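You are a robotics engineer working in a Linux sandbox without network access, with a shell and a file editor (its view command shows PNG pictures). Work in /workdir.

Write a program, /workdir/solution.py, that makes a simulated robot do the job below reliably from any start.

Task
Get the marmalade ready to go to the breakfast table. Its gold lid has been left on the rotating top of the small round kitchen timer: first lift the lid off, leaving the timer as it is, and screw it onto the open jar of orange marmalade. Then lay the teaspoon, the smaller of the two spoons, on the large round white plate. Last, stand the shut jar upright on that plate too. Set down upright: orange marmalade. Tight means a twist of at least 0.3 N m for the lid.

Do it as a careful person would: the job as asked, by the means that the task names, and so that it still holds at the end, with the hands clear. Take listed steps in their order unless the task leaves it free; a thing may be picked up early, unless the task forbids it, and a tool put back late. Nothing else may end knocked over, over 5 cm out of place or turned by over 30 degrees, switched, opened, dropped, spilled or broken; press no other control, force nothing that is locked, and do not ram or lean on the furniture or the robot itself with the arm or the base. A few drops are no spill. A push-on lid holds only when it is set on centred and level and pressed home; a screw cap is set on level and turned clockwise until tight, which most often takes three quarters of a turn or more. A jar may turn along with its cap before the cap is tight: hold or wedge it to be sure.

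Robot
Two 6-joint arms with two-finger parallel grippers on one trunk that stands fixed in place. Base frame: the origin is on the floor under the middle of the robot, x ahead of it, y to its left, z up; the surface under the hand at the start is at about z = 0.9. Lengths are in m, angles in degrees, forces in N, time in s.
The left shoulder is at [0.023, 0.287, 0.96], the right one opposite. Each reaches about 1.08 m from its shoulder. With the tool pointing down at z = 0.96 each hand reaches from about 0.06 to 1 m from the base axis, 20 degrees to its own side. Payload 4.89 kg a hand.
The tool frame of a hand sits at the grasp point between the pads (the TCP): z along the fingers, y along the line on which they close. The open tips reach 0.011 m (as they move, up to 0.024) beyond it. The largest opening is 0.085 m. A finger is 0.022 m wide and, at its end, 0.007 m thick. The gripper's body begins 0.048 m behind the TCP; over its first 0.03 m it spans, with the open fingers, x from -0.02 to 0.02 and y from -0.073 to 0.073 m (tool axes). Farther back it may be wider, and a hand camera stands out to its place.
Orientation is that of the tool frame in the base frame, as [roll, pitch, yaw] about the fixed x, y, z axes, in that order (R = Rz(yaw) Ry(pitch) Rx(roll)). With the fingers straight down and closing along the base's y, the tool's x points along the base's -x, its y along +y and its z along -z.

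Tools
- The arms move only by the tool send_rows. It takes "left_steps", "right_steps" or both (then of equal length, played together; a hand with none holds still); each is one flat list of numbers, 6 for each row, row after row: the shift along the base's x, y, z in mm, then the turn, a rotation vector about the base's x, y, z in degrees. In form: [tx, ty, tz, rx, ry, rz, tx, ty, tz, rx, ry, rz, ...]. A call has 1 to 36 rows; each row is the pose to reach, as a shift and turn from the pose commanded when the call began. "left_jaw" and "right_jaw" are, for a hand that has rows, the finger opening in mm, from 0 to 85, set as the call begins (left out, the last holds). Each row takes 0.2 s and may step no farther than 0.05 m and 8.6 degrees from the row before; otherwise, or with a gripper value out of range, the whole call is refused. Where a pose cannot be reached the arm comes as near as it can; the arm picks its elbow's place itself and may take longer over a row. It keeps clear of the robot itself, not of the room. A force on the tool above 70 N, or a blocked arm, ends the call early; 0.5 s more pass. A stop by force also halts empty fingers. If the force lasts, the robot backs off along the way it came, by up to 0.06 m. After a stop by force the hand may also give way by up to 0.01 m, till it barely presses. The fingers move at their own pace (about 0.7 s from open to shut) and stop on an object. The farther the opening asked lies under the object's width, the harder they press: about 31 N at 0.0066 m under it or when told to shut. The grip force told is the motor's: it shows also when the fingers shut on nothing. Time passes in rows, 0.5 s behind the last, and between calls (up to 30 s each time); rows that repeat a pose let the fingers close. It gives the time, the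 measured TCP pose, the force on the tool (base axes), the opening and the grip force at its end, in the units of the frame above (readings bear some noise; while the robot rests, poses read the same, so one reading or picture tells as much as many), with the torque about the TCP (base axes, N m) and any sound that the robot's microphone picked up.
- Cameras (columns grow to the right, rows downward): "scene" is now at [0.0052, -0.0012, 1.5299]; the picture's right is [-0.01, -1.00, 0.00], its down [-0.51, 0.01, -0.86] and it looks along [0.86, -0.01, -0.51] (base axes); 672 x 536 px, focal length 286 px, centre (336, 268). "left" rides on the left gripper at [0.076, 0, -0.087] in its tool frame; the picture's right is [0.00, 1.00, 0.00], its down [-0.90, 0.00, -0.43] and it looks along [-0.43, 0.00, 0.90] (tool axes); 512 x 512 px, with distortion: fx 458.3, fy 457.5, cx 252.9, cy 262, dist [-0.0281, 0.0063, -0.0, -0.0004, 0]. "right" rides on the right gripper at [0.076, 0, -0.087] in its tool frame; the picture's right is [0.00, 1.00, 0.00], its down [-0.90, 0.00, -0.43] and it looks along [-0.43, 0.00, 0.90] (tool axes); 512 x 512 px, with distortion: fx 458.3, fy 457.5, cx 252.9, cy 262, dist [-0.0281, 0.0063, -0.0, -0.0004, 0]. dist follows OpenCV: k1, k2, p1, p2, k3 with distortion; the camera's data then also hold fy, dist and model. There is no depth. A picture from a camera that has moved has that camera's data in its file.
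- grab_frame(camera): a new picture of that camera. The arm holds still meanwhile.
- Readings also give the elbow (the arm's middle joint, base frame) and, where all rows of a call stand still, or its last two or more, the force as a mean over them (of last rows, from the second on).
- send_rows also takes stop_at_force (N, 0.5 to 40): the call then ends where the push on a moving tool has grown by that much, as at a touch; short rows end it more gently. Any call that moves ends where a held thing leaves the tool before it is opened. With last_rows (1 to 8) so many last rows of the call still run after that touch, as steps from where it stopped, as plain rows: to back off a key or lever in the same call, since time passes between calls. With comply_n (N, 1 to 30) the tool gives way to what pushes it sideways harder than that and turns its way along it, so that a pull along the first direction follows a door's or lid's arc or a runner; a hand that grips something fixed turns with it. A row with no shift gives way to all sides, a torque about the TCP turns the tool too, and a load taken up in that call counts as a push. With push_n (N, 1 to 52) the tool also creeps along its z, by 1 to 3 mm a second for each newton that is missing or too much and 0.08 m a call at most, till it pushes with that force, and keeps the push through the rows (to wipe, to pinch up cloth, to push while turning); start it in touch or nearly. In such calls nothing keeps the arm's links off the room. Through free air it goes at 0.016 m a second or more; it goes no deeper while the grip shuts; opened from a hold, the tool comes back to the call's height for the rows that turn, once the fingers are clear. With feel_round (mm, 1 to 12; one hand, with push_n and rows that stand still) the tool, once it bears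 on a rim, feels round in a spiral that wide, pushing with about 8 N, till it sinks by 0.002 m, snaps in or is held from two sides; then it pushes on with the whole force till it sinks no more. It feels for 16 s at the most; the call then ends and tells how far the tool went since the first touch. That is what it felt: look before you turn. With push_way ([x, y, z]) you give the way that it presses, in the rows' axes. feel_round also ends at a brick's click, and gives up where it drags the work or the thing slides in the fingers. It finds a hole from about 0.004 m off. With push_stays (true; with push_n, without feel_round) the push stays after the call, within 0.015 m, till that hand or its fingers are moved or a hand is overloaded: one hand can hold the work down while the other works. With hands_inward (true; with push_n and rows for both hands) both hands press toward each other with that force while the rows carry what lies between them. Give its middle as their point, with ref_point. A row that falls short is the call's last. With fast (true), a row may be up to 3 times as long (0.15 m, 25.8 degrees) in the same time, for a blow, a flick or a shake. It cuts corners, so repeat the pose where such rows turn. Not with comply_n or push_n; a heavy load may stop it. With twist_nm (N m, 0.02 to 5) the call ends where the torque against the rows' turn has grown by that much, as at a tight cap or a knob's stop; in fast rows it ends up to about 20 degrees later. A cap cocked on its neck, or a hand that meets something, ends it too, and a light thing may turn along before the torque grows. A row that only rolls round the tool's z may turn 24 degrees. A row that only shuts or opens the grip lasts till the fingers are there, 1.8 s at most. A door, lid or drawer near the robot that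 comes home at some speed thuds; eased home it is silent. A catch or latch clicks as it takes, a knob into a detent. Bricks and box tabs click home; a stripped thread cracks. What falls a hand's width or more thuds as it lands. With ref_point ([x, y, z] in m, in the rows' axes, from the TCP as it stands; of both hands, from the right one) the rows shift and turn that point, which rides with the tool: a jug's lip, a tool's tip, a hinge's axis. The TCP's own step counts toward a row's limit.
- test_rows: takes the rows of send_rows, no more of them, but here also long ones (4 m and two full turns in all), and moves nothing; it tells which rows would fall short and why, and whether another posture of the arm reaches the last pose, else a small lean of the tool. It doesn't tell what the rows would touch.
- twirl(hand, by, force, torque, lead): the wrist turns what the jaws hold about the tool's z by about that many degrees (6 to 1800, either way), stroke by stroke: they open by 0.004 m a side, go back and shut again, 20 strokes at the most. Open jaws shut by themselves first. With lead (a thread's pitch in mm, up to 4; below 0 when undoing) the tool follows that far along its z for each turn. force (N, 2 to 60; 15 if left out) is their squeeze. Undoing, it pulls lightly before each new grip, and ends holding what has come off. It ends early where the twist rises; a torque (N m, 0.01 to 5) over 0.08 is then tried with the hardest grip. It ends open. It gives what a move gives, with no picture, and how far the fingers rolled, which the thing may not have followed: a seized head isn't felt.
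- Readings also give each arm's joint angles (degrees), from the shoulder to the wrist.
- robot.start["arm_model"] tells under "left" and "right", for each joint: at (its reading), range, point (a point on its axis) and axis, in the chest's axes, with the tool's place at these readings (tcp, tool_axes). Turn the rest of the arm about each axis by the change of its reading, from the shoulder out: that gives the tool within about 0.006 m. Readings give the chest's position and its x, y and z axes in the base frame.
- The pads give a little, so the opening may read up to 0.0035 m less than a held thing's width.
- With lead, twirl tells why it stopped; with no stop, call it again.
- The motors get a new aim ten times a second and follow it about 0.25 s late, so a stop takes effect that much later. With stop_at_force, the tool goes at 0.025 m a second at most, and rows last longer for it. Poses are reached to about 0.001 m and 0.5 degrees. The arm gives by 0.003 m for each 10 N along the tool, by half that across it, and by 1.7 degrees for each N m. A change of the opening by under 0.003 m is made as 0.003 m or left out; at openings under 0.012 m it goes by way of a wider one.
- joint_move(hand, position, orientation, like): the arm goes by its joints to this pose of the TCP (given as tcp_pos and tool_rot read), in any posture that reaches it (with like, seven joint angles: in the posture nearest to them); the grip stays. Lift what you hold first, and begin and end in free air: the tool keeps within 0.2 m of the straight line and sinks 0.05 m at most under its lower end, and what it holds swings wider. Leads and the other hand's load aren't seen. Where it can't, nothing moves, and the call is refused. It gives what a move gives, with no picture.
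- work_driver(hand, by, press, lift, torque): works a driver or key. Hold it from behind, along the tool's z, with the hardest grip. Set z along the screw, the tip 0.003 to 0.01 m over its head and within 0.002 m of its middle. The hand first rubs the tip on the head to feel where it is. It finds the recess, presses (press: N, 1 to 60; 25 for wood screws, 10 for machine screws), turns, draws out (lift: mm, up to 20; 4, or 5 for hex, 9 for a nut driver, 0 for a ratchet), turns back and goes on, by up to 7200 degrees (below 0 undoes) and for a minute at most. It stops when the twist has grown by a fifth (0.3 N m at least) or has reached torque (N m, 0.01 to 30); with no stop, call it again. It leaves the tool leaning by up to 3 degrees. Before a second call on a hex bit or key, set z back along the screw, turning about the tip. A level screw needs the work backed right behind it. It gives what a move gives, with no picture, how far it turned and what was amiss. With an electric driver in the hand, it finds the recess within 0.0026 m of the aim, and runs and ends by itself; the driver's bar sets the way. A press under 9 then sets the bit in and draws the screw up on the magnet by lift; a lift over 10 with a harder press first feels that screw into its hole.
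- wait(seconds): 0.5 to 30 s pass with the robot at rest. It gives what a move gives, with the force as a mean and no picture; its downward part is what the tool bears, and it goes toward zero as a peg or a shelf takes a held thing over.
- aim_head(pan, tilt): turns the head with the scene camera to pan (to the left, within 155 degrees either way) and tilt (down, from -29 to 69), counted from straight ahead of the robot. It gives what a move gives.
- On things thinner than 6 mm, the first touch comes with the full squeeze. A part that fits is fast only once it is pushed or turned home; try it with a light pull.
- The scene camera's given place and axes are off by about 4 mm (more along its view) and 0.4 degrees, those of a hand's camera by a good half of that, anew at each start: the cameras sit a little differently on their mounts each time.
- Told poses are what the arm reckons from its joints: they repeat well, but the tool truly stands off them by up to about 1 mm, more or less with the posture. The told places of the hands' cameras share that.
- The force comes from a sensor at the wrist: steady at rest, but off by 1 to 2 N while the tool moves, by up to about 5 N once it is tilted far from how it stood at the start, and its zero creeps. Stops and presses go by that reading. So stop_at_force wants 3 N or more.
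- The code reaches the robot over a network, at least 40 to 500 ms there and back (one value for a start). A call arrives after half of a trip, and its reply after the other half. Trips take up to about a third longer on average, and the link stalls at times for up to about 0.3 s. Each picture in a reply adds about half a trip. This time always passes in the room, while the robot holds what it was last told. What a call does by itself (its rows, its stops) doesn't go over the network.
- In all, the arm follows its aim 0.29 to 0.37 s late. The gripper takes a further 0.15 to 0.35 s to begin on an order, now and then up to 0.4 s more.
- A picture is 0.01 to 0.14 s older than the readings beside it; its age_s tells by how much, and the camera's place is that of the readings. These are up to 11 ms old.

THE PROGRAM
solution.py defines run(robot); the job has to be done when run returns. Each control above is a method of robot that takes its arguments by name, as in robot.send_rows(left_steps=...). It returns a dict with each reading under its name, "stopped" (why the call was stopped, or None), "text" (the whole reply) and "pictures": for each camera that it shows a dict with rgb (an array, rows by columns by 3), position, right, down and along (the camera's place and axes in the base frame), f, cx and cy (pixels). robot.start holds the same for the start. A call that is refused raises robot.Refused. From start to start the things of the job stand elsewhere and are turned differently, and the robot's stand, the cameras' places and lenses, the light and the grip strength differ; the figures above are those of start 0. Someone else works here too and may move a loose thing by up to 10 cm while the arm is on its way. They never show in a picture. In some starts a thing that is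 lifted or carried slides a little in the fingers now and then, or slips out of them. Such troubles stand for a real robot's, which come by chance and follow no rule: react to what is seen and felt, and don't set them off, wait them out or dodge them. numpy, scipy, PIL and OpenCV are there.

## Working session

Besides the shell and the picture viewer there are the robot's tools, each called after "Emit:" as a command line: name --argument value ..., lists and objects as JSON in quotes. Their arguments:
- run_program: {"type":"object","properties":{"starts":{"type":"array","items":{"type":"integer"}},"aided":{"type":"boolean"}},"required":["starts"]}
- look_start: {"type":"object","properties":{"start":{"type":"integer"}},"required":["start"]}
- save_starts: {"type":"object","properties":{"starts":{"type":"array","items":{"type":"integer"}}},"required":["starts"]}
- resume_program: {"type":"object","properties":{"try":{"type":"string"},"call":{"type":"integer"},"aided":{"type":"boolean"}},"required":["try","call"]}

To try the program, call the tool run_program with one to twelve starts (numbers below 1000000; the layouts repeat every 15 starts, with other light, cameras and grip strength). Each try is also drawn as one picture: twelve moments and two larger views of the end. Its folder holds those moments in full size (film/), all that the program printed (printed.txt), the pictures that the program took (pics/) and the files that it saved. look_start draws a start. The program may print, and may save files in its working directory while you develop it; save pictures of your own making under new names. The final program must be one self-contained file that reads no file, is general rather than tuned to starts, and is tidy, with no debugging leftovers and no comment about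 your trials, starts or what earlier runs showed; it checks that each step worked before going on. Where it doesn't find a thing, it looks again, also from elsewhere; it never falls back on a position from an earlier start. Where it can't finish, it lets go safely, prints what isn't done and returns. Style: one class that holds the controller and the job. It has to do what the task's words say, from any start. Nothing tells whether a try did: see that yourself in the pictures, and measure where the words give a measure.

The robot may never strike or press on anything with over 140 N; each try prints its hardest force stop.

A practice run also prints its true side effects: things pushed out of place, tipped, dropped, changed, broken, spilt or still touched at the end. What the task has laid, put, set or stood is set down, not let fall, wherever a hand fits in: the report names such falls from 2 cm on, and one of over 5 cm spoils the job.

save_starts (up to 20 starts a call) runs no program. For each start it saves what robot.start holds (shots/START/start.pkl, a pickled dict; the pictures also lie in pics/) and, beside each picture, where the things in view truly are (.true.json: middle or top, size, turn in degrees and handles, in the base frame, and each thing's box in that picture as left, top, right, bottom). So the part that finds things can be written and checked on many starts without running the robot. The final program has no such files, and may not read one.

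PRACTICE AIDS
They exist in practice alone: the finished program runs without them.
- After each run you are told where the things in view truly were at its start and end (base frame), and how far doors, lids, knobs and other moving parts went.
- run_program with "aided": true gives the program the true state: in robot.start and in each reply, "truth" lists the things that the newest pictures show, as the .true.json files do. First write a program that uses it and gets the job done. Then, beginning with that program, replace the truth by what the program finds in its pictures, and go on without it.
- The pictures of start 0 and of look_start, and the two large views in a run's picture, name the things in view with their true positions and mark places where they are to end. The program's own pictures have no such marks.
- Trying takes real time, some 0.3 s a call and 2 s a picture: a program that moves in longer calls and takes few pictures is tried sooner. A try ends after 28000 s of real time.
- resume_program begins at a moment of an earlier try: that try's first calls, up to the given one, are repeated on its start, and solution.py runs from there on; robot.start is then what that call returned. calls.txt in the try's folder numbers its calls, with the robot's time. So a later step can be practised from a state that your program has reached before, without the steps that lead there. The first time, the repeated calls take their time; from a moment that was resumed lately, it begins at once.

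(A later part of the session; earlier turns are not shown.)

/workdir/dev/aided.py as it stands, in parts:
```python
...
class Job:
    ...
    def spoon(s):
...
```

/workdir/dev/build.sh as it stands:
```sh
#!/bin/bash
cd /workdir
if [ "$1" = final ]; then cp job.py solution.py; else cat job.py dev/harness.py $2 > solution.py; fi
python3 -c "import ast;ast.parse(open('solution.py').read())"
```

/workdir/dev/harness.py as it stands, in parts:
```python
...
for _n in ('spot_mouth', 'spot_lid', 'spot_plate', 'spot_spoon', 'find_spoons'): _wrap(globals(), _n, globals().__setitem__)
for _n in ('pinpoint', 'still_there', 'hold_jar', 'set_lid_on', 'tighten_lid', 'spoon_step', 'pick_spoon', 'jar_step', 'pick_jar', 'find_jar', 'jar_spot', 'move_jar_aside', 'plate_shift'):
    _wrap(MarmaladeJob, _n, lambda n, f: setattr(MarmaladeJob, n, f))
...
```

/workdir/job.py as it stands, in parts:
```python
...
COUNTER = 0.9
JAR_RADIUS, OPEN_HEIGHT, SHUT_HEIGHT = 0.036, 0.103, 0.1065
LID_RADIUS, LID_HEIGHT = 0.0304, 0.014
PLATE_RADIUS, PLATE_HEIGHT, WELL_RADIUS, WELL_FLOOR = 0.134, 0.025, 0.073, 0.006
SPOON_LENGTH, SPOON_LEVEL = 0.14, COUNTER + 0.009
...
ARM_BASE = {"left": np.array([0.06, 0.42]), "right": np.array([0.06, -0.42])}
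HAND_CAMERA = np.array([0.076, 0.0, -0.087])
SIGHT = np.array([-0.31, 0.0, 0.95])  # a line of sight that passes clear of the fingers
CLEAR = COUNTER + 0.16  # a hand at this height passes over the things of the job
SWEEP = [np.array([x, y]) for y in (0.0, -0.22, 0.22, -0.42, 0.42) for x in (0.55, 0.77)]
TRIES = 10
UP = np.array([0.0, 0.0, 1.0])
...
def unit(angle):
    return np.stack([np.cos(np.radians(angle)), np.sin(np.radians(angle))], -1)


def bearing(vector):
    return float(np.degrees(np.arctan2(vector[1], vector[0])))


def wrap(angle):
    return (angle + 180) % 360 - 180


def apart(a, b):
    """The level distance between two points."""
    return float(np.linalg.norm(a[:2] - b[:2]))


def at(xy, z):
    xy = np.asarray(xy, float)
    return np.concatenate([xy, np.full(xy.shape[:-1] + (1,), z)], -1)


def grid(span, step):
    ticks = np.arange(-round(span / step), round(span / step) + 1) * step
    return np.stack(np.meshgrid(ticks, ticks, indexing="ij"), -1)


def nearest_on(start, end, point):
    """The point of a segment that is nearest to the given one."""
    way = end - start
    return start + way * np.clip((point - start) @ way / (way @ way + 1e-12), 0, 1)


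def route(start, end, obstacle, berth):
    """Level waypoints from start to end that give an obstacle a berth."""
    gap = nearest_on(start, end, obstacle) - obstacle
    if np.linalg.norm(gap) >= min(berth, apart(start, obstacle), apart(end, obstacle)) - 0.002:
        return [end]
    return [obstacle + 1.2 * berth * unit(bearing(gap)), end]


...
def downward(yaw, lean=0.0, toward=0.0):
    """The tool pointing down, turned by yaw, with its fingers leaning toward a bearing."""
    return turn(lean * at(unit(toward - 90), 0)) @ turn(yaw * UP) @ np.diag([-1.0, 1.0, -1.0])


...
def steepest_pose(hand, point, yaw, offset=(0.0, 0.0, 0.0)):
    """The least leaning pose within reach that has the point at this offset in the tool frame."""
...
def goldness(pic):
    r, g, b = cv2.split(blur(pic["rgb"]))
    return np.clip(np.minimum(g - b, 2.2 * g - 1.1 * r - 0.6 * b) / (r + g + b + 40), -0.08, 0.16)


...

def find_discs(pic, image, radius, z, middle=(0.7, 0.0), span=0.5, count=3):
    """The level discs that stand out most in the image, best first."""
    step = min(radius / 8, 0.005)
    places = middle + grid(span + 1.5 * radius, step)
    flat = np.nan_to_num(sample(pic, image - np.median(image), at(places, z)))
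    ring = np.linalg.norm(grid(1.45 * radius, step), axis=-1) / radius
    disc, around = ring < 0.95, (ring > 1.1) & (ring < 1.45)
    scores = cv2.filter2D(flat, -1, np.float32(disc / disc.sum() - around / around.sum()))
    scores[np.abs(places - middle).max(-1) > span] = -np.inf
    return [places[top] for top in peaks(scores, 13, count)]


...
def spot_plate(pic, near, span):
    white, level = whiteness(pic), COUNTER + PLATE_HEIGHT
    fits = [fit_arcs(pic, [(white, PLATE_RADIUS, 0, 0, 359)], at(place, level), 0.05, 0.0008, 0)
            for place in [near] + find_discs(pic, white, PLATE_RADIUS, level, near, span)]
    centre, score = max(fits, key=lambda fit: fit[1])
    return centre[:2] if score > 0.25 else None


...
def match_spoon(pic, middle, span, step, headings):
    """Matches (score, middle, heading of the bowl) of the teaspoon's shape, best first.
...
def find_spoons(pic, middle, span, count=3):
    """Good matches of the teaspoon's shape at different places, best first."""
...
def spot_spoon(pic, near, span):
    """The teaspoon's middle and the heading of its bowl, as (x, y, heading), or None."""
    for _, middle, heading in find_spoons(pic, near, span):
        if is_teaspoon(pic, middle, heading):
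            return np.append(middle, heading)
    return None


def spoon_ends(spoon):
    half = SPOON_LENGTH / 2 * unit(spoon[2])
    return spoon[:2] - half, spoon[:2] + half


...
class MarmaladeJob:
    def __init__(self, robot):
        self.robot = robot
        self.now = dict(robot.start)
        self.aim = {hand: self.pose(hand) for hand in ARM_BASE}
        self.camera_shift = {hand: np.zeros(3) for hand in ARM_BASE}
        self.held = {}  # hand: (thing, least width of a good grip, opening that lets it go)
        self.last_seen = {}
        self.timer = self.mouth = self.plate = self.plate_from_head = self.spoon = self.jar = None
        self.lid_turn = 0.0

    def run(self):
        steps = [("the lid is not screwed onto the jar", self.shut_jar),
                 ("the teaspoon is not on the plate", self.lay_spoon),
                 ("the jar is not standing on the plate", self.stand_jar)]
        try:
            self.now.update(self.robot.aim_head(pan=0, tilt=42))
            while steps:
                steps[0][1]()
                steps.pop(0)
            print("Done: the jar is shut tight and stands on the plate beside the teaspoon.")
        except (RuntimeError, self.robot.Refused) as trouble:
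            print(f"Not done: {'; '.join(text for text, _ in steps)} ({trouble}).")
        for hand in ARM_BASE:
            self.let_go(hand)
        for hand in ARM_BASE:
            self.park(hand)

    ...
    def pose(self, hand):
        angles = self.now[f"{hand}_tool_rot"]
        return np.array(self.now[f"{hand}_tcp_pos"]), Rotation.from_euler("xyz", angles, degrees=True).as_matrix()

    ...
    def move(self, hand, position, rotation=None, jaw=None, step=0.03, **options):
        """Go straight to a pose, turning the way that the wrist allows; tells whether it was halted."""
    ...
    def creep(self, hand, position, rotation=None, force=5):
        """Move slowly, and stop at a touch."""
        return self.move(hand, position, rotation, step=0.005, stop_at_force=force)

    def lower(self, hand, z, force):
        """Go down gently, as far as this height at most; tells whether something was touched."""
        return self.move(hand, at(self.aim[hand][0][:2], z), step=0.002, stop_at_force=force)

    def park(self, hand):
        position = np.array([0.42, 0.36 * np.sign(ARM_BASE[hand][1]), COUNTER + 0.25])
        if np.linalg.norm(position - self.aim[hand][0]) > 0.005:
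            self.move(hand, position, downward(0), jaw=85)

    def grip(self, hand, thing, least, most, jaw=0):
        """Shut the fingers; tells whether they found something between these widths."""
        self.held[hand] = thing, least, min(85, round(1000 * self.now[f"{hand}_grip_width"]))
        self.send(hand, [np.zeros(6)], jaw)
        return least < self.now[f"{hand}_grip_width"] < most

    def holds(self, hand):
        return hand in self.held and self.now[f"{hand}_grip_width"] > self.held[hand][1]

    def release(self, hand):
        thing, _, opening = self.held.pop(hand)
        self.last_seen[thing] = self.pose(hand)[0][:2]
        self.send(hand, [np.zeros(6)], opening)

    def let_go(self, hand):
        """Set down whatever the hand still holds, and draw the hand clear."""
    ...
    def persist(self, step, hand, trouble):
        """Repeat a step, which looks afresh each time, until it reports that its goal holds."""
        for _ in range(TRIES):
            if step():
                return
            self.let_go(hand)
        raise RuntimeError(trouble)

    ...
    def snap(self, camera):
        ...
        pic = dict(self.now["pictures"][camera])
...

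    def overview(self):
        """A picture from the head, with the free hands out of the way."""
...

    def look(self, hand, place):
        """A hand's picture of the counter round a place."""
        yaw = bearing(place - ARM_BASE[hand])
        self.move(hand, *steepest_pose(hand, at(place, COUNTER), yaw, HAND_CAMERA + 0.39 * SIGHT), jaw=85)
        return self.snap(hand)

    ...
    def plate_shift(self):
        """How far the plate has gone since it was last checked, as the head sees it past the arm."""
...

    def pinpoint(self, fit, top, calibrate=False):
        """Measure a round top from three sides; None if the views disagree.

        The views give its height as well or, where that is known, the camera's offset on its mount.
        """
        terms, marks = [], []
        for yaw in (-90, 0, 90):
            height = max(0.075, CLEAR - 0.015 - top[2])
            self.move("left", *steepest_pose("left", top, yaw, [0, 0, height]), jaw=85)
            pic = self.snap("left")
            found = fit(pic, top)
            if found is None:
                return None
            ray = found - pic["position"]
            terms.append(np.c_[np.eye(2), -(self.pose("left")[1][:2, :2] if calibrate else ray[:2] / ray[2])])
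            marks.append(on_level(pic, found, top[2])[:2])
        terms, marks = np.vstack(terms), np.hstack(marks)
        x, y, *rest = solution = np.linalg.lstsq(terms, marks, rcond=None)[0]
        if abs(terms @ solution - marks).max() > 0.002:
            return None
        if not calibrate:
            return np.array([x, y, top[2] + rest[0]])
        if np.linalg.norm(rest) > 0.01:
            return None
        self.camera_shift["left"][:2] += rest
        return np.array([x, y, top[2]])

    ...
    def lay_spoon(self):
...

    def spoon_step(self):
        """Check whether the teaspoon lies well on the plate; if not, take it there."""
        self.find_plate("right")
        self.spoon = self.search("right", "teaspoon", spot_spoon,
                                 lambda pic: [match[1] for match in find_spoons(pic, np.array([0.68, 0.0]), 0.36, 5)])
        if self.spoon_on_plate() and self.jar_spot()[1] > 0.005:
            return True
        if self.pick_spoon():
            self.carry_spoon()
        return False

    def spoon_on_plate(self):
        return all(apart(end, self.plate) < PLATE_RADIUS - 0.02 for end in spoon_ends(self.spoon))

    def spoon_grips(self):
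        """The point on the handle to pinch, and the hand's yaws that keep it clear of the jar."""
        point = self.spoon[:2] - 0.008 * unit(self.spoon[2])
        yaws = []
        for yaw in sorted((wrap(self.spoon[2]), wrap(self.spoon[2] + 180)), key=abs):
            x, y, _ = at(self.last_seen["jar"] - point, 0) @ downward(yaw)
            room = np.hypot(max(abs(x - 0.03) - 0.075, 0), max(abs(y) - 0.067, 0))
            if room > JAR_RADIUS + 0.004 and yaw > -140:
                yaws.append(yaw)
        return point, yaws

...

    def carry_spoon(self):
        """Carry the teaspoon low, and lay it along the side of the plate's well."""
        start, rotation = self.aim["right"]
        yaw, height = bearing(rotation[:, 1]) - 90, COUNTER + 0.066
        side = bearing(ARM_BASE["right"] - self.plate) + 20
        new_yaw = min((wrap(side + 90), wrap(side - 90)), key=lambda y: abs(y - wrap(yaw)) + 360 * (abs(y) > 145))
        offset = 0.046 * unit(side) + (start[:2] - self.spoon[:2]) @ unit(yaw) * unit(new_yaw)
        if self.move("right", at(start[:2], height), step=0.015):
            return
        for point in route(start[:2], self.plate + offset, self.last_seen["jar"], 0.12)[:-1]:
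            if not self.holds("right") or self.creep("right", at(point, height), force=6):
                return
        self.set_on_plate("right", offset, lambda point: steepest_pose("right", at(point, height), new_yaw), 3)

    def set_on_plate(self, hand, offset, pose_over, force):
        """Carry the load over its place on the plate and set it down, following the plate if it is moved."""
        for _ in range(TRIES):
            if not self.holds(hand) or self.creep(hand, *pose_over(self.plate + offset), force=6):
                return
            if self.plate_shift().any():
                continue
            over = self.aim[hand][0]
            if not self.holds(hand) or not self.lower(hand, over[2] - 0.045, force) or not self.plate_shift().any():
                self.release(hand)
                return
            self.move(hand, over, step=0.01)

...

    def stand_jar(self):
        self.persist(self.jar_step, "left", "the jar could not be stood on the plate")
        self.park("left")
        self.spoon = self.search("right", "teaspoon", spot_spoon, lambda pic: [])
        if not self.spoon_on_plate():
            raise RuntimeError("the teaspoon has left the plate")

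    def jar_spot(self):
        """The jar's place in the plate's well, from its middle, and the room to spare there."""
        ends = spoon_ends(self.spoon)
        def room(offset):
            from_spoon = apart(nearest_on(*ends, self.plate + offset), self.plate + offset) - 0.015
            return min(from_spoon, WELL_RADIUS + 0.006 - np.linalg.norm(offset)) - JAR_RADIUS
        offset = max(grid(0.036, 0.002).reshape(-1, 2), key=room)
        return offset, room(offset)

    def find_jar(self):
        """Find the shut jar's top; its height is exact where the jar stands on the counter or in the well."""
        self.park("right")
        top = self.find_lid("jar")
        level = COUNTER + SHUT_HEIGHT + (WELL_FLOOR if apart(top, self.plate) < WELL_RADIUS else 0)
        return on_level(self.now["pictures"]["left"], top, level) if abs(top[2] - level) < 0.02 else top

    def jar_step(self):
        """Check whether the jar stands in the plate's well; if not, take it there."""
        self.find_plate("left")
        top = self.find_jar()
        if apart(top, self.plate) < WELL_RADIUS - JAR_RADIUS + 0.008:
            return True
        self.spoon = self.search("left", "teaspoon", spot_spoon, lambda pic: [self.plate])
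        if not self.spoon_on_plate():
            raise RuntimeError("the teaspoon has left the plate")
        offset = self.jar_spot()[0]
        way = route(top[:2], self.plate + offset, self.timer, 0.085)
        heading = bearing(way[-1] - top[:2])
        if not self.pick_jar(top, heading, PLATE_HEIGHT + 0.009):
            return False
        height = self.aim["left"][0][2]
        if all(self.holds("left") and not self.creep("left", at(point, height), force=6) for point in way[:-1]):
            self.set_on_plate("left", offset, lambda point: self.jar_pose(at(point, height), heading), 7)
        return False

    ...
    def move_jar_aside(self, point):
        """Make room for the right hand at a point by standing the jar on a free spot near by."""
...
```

```bash
cd /workdir; sed -n 64,82p runs/014_start23/trace.txt | cut -c1-200; echo; grep -n -B8 -A8 "left the tool" runs/014_start26/trace.txt | cut -c1-200; echo; sed -n 30,60p runs/014_start15/trace.txt | grep -v truth | cut -c1-130
```

```text
#118 pic32 find_jar -> [0.5859, 0.029, 1.0065]
#120 pic33 find_spoons -> ((1.2033,[0.8289, 0.0243],141.0000))
#120 pic33 spot_spoon -> [0.8289, 0.0243, 141.0]
#120 pic33 jar_spot -> ([0.016, 0.02],0.0173)
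0.70 #122 pic34 still_there -> True
    #124 t315.2 left {'left_jaw': 65} tcp [0.5823, 0.0278, 0.9703] w 0.0707 F [1.1, -0.3, 1.8] Mz 0.08  
      truth orange marmalade jar [0.586, 0.029, 0.985] yaw -119.0 tilt 0
      truth lid [0.586, 0.029, 1.033] yaw -172.0 tilt 0
#125 pic34 pick_jar -> True
      truth orange marmalade jar [0.623, 0.038, 0.952] yaw -120.0 tilt 0
      truth lid [0.623, 0.038, 1.0] yaw -173.0 tilt 0
    #126 t321.1 left {'stop_at_force': 6} tcp [0.6197, 0.0348, 1.0051] w 0.0651 F [1.3, 0.0, 1.5] Mz 0.03 STOP stopped in row 10 (left hand): TOUCH 
#126 pic34 jar_step -> False
    #127 t323.0 left {'left_jaw': 85} tcp [0.6196, 0.0347, 1.0042] w 0.0853 F [0.9, -0.8, 2.1] Mz 0.09  
0.06 0.71 0.21 0.21 #130 pic35 spot_plate -> [0.8417, 0.07]
0.58 0.58 0.04 0.03 #132 pic36 spot_plate -> [0.8509, 0.06]
0.31 0.34 0.46 0.65 0.73 0.73 0.73 #134 pic37 spot_lid -> [0.624, 0.0383, 1.0059]
#134 pic37 find_jar -> [0.6238, 0.0385, 1.0065]
#136 pic38 find_spoons -> ((1.2206,[0.8296, 0.0252],141.0000))

35-#89 pic22 find_spoons -> ((1.2021,[0.556, -0.2441],73.0000))
36-#89 pic22 spot_spoon -> [0.556, -0.2441, 73.0]
37-#91 pic23 find_spoons -> ((1.2730,[0.5557, -0.2453],75.0000))
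38-#91 pic23 spot_spoon -> [0.5557, -0.2453, 75.0]
39-    #94 t211.7 right {'stop_at_force': 4} tcp [0.5537, -0.2529, 0.9243] w 0.03 F [0.7, -0.1, 0.8] Mz 0.02 STOP stopped in row 9 (right hand): TOUCH 
40-    #97 t215.5 right {'right_jaw': 0} tcp [0.5538, -0.253, 0.9251] w 0.0072 F [0.5, -0.2, 0.4] Mz 0.0  
41-#97 pic24 pick_spoon -> True
42-      truth teaspoon [0.552, -0.253, 0.907] yaw 74.0 tilt 0
43:    #98 t217.2 right {} tcp [0.5534, -0.2529, 0.9659] w 0.0 F [0.6, 0.0, -0.6] Mz -0.01 STOP stopped in row 5 (right hand): the held thing left the tool 
44-#98 pic24 spoon_step -> False
45-    #99 t218.8 right {'right_jaw': 30} tcp [0.5534, -0.2529, 0.9659] w 0.03 F [0.5, 0.3, -0.2] Mz -0.01  
46-0.08 0.73 0.22 0.29 #103 pic25 spot_plate -> [0.8109, 0.01]
47-0.55 0.55 0.03 0.03 #105 pic26 spot_plate -> [0.8008, 0.0083]
48-#107 pic27 find_spoons -> ((1.2462,[0.5524, -0.2557],72.0000))
49-#107 pic27 spot_spoon -> [0.5524, -0.2557, 72.0]
50-#109 pic28 find_spoons -> ((1.3212,[0.5524, -0.2557],74.0000))
51-#109 pic28 spot_spoon -> [0.5524, -0.2557, 74.0]

    #76 t141.3 left {'left_jaw': 76} tcp [0.5994, -0.014, 1.0156] w 0.0764 F [0.1, -0.4, -0.1] Mz -0.01  
#76 pic18 tighten_lid -> True
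    #78 t145.0 right {'right_jaw': 85} tcp [0.6, -0.0137, 0.9383] w 0.0853 F [1.3, -1.0, -0.2] Mz 0.17  
0.06 0.61 0.21 0.17 #83 pic19 spot_plate -> [0.8808, -0.0334]
0.33 0.33 0.05 0.05 #85 pic20 spot_plate -> [0.8517, -0.0383]
#87 pic21 find_spoons -> ((0.8285,[0.8617, 0.4288],200.0000),(0.8124,[0.4109, -0.0741],353.0000),(0.7785,[0.5814, -0.2068],259.000
#89 pic22 find_spoons -> ()
#89 pic22 spot_spoon -> None
#91 pic23 find_spoons -> ((0.6280,[0.4474, -0.1182],22.0000))
#91 pic23 spot_spoon -> None
#93 pic24 find_spoons -> ((1.2400,[0.5617, -0.2048],252.0000))
#93 pic24 spot_spoon -> [0.5617, -0.2048, 252.0]
#95 pic25 find_spoons -> ((1.1789,[0.5596, -0.2053],252.0000))
#95 pic25 spot_spoon -> [0.5596, -0.2053, 252.0]
    #98 t203.8 right {'stop_at_force': 4} tcp [0.5629, -0.1971, 0.9237] w 0.0297 F [0.2, -0.3, 1.4] Mz 0.01 STOP stopped in row 10
    #101 t206.9 right {'right_jaw': 0} tcp [0.5629, -0.1973, 0.9247] w 0.0067 F [-0.1, -0.8, 1.6] Mz 0.01  
#101 pic26 pick_spoon -> True
0.55 0.55 0.10 0.07 #105 pic27 spot_plate -> [0.8783, -0.0326]
#105 pic27 plate_shift -> [0.0, 0.0]
    #106 t226.8 right {'stop_at_force': 3} tcp [0.8135, -0.0659, 0.9323] w 0.0067 F [1.0, -0.5, 2.1] Mz -0.02 STOP stopped in row 
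0.51 0.51 0.13 0.07 #107 pic28 spot_plate -> [0.8783, -0.0326]
#107 pic28 plate_shift -> [0.0, 0.0]
    #108 t228.4 right {'right_jaw': 30} tcp [0.8135, -0.0659, 0.9323] w 0.03 F [0.4, -0.4, 1.3] Mz 0.01  
#108 pic28 spoon_step -> False
0.06 0.61 0.21 0.17 #112 pic29 spot_plate -> [0.8808, -0.0334]
0.33 0.33 0.04 0.04 #114 pic30 spot_plate -> [0.8517, -0.0391]
```

```bash
cd /workdir; python3 - <<'E'
s=open('job.py').read()
def rep(old,new):
    global s
    assert s.count(old)==1,(s.count(old),old); s=s.replace(old,new)
def between(a,b,new):
    global s
    i=s.index(a); j=s.index(b,i); s=s[:i]+new+s[j:]
rep("return centre[:2] if score > 0.25 else None","return centre[:2] if score > 0.18 else None")
rep('''SWEEP = [''','''WORK_AREA = np.array([0.7, 0.0])  # the middle of the counter that the arms reach
SWEEP = [''')
rep("middle=(0.7, 0.0), span=0.5","middle=WORK_AREA, span=0.5")
rep('''            self.let_go(hand)
        raise RuntimeError(trouble)''','''            self.let_go(hand)
            self.park(hand)
        raise RuntimeError(trouble)''')
rep('''"the jar is not standing on the plate"''','''"the jar is not standing on the plate beside the teaspoon"''')
rep("        self.lid_turn = 0.0\n\n    def run","        self.lid_turn = 0.0\n        self.blocked_grips = 0\n\n    def run")
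rep("self.plate_from_head = self.spoon = self.jar = None","self.plate_from_head = self.spoon = None")
between('    def look(self','    def pinpoint(','''    def look(self, hand, place, side):
        """A hand's picture of the counter round a place, with the hand turned to a side."""
        yaw = bearing(place - ARM_BASE[hand]) + side
        position, rotation = steepest_pose(hand, at(place, COUNTER), yaw, HAND_CAMERA + 0.39 * SIGHT)
        self.move(hand, position, rotation, jaw=85)
        return self.snap(hand)

    def search(self, hand, thing, spot, suggest=None):
        """Look where the thing was last, where the head suggests, then all over the counter."""
        def places():
            if thing in self.last_seen:
                yield self.last_seen[thing]
            for place in suggest(self.overview()) if suggest else []:
                if np.all(abs(place - WORK_AREA) < (0.31, 0.5)):
                    yield place
            yield from SWEEP

        for side in (0, 60, -60):
            for place in places():
                found = spot(self.look(hand, place, side), place, 0.14)
                if found is not None and apart(found, place) > 0.06:  # make sure from straight ahead
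                    found = spot(self.look(hand, found[:2], side), found[:2], 0.04)
                if found is not None:
                    self.last_seen[thing] = found[:2]
                    return found
        raise RuntimeError(f"the {thing} was not found")

    def find_lid(self, thing):
        return self.search("left", thing, spot_lid,
                           lambda pic: find_discs(pic, goldness(pic), LID_RADIUS, COUNTER + 0.08))

    def find_spoon(self, hand):
        self.spoon = self.search(hand, "teaspoon", spot_spoon,
                                 lambda pic: [m[1] for m in find_spoons(pic, WORK_AREA, 0.36, 5)])

    def find_plate(self, hand):
        """Measure the plate with a hand's camera, and note where the head sees it at that time."""
        for _ in range(TRIES):
            self.plate_from_head = spot_plate(self.overview(), WORK_AREA, 0.4)
            if self.plate_from_head is not None:
                self.last_seen["plate"] = self.plate_from_head
            self.plate = self.search(hand, "plate", spot_plate)
            if not self.plate_moved():
                return

    def plate_moved(self):
        """Whether the head, looking past the arm, sees the plate elsewhere; if so, follow it."""
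        before = self.plate_from_head
        seen = None if before is None else spot_plate(self.snap("scene"), before, 0.14)
        if seen is None or apart(seen, before) < 0.011:
            return False
        self.plate_from_head, self.plate = seen, self.plate + seen - before
        return True

''')
between('    def spoon_step(','    def spoon_on_plate(','''    def spoon_step(self):
        """Check whether the teaspoon lies well on the plate; if not, take it there."""
        self.find_plate("right")
        self.find_spoon("right")
        if self.spoon_on_plate() and self.jar_spot()[1] > 0.005:
            return True
        if self.pick_spoon():
            self.carry_spoon()
        return False

''')
between('    def spoon_grips(','    def carry_spoon(','''    def spoon_grip(self):
        """A point on the handle and a yaw that keep the hand clear of the jar, or None.

        Each time that something has been in the hand's way, another grip is chosen.
        """
        grips = []
        for along in (-0.008, 0.01, -0.028):
            point = self.spoon[:2] + along * unit(self.spoon[2])
            for yaw in sorted((wrap(self.spoon[2]), wrap(self.spoon[2] + 180)), key=abs):
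                x, y, _ = at(self.last_seen["jar"] - point, 0) @ downward(yaw)
                room = np.hypot(max(abs(x - 0.03) - 0.075, 0), max(abs(y) - 0.067, 0))
                if room > JAR_RADIUS + 0.004 and yaw > -140:
                    grips.append((point, yaw))
        return grips[self.blocked_grips % len(grips)] if grips else None

    def pick_spoon(self):
        """Measure the teaspoon from close above, then pinch its handle just clear of the counter."""
        if self.spoon_grip() is None:
            self.move_jar_aside(self.spoon[:2])
            return False
        point, yaw = self.spoon_grip()
        hover = steepest_pose("right", at(point, SPOON_LEVEL), yaw, [0, 0, CLEAR - SPOON_LEVEL])
        if self.creep("right", *hover, force=6):
            self.blocked_grips += 1
            return False
        self.spoon = spot_spoon(self.snap("right"), self.spoon[:2], 0.02)
        if self.spoon is None or self.spoon_grip() is None:
            return False
        point, yaw = self.spoon_grip()
        self.move("right", *steepest_pose("right", at(point, CLEAR), yaw), jaw=30)
        if not self.creep("right", at(point, COUNTER + 0.036), force=4):
            self.lower("right", COUNTER + 0.014, 4)
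        self.move("right", self.aim["right"][0] + 0.0015 * UP)
        headings = self.spoon[2] + np.arange(-8, 9, 2)
        if match_spoon(self.snap("right"), self.spoon[:2], 0.012, 0.0012, headings)[0][0] < 0.05:
            self.blocked_grips += self.pose("right")[0][2] > COUNTER + 0.036
            return False
        if not self.grip("right", "teaspoon", 0.003, 0.013):
            self.blocked_grips += 1
            return False
        return True

''')
rep('''            if self.plate_shift().any():
                continue
            over = self.aim[hand][0]
            if not self.holds(hand) or not self.lower(hand, over[2] - 0.045, force) or not self.plate_shift().any():
                self.release(hand)
                return
''','''            if self.plate_moved():
                continue
            over = self.aim[hand][0]
            if not self.holds(hand) or not self.lower(hand, over[2] - 0.045, force):
                return
            if not self.plate_moved():
                self.release(hand)
                return
''')
between('    def stand_jar(','    def jar_spot(','''    def stand_jar(self):
        self.persist(self.jar_step, "left", "the jar could not be stood on the plate")

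''')
between('    def jar_step(','        way = route(top[:2]','''    def jar_step(self):
        """Check whether the jar stands in the plate's well beside the teaspoon; if not, take it there."""
        self.find_plate("left")
        self.find_spoon("left")
        top = self.find_jar()
        if not self.spoon_on_plate():
            if apart(top, self.plate) < PLATE_RADIUS:
                raise RuntimeError("the teaspoon has left the plate")
            self.lay_spoon()
            return False
        if self.jar_room(top[:2]) > -0.006:
            return True
        offset = self.jar_spot()[0]
''')
between('    def jar_spot(','    def find_jar(','''    def jar_room(self, place):
        """The room to spare between the jar at a place, the teaspoon and the edge of the plate's well."""
        from_spoon = apart(nearest_on(*spoon_ends(self.spoon), place), place) - 0.015
        return min(from_spoon, WELL_RADIUS + 0.006 - apart(place, self.plate)) - JAR_RADIUS

    def jar_spot(self):
        """The roomiest place for the jar on the plate."""
        return max(self.plate + grid(0.036, 0.002).reshape(-1, 2), key=self.jar_room)

''')
rep("self.jar_spot()[1] > 0.005","self.jar_room(self.jar_spot()) > 0.005")
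rep("offset = self.jar_spot()[0]","offset = self.jar_spot() - self.plate")
open('job.py','w').write(s)
h=open('dev/harness.py').read().replace("'plate_shift'","'plate_moved'")
open('dev/harness.py','w').write(h)
E
awk 'length>110{print FILENAME": "FNR": "length}' job.py; dev/build.sh dev
cat > dev/sum.sh <<'E'
#!/bin/bash
for d in "$@"; do echo $(basename $d) $(tail -1 $d/printed.txt | cut -c1-8) calls $(wc -l < $d/calls.txt) $(grep "False\|None\|left the tool\|plate_moved -> True\|short by\|aside" $d/trace.txt | grep -v "plate_moved -> False" | sed 's/.*left the tool.*/x x SLIP/; s/.*short by.*/x x SHORT/; s/^[0-9. -]* #/#/' | awk '{print $3 $1}' | tr '\n' ' '); done
E
chmod +x dev/sum.sh
```

```text
job.py: 301: 113
job.py: 362: 114
job.py: 714: 114
job.py: 721: 111
job.py: 777: 112
job.py: 814: 120
```

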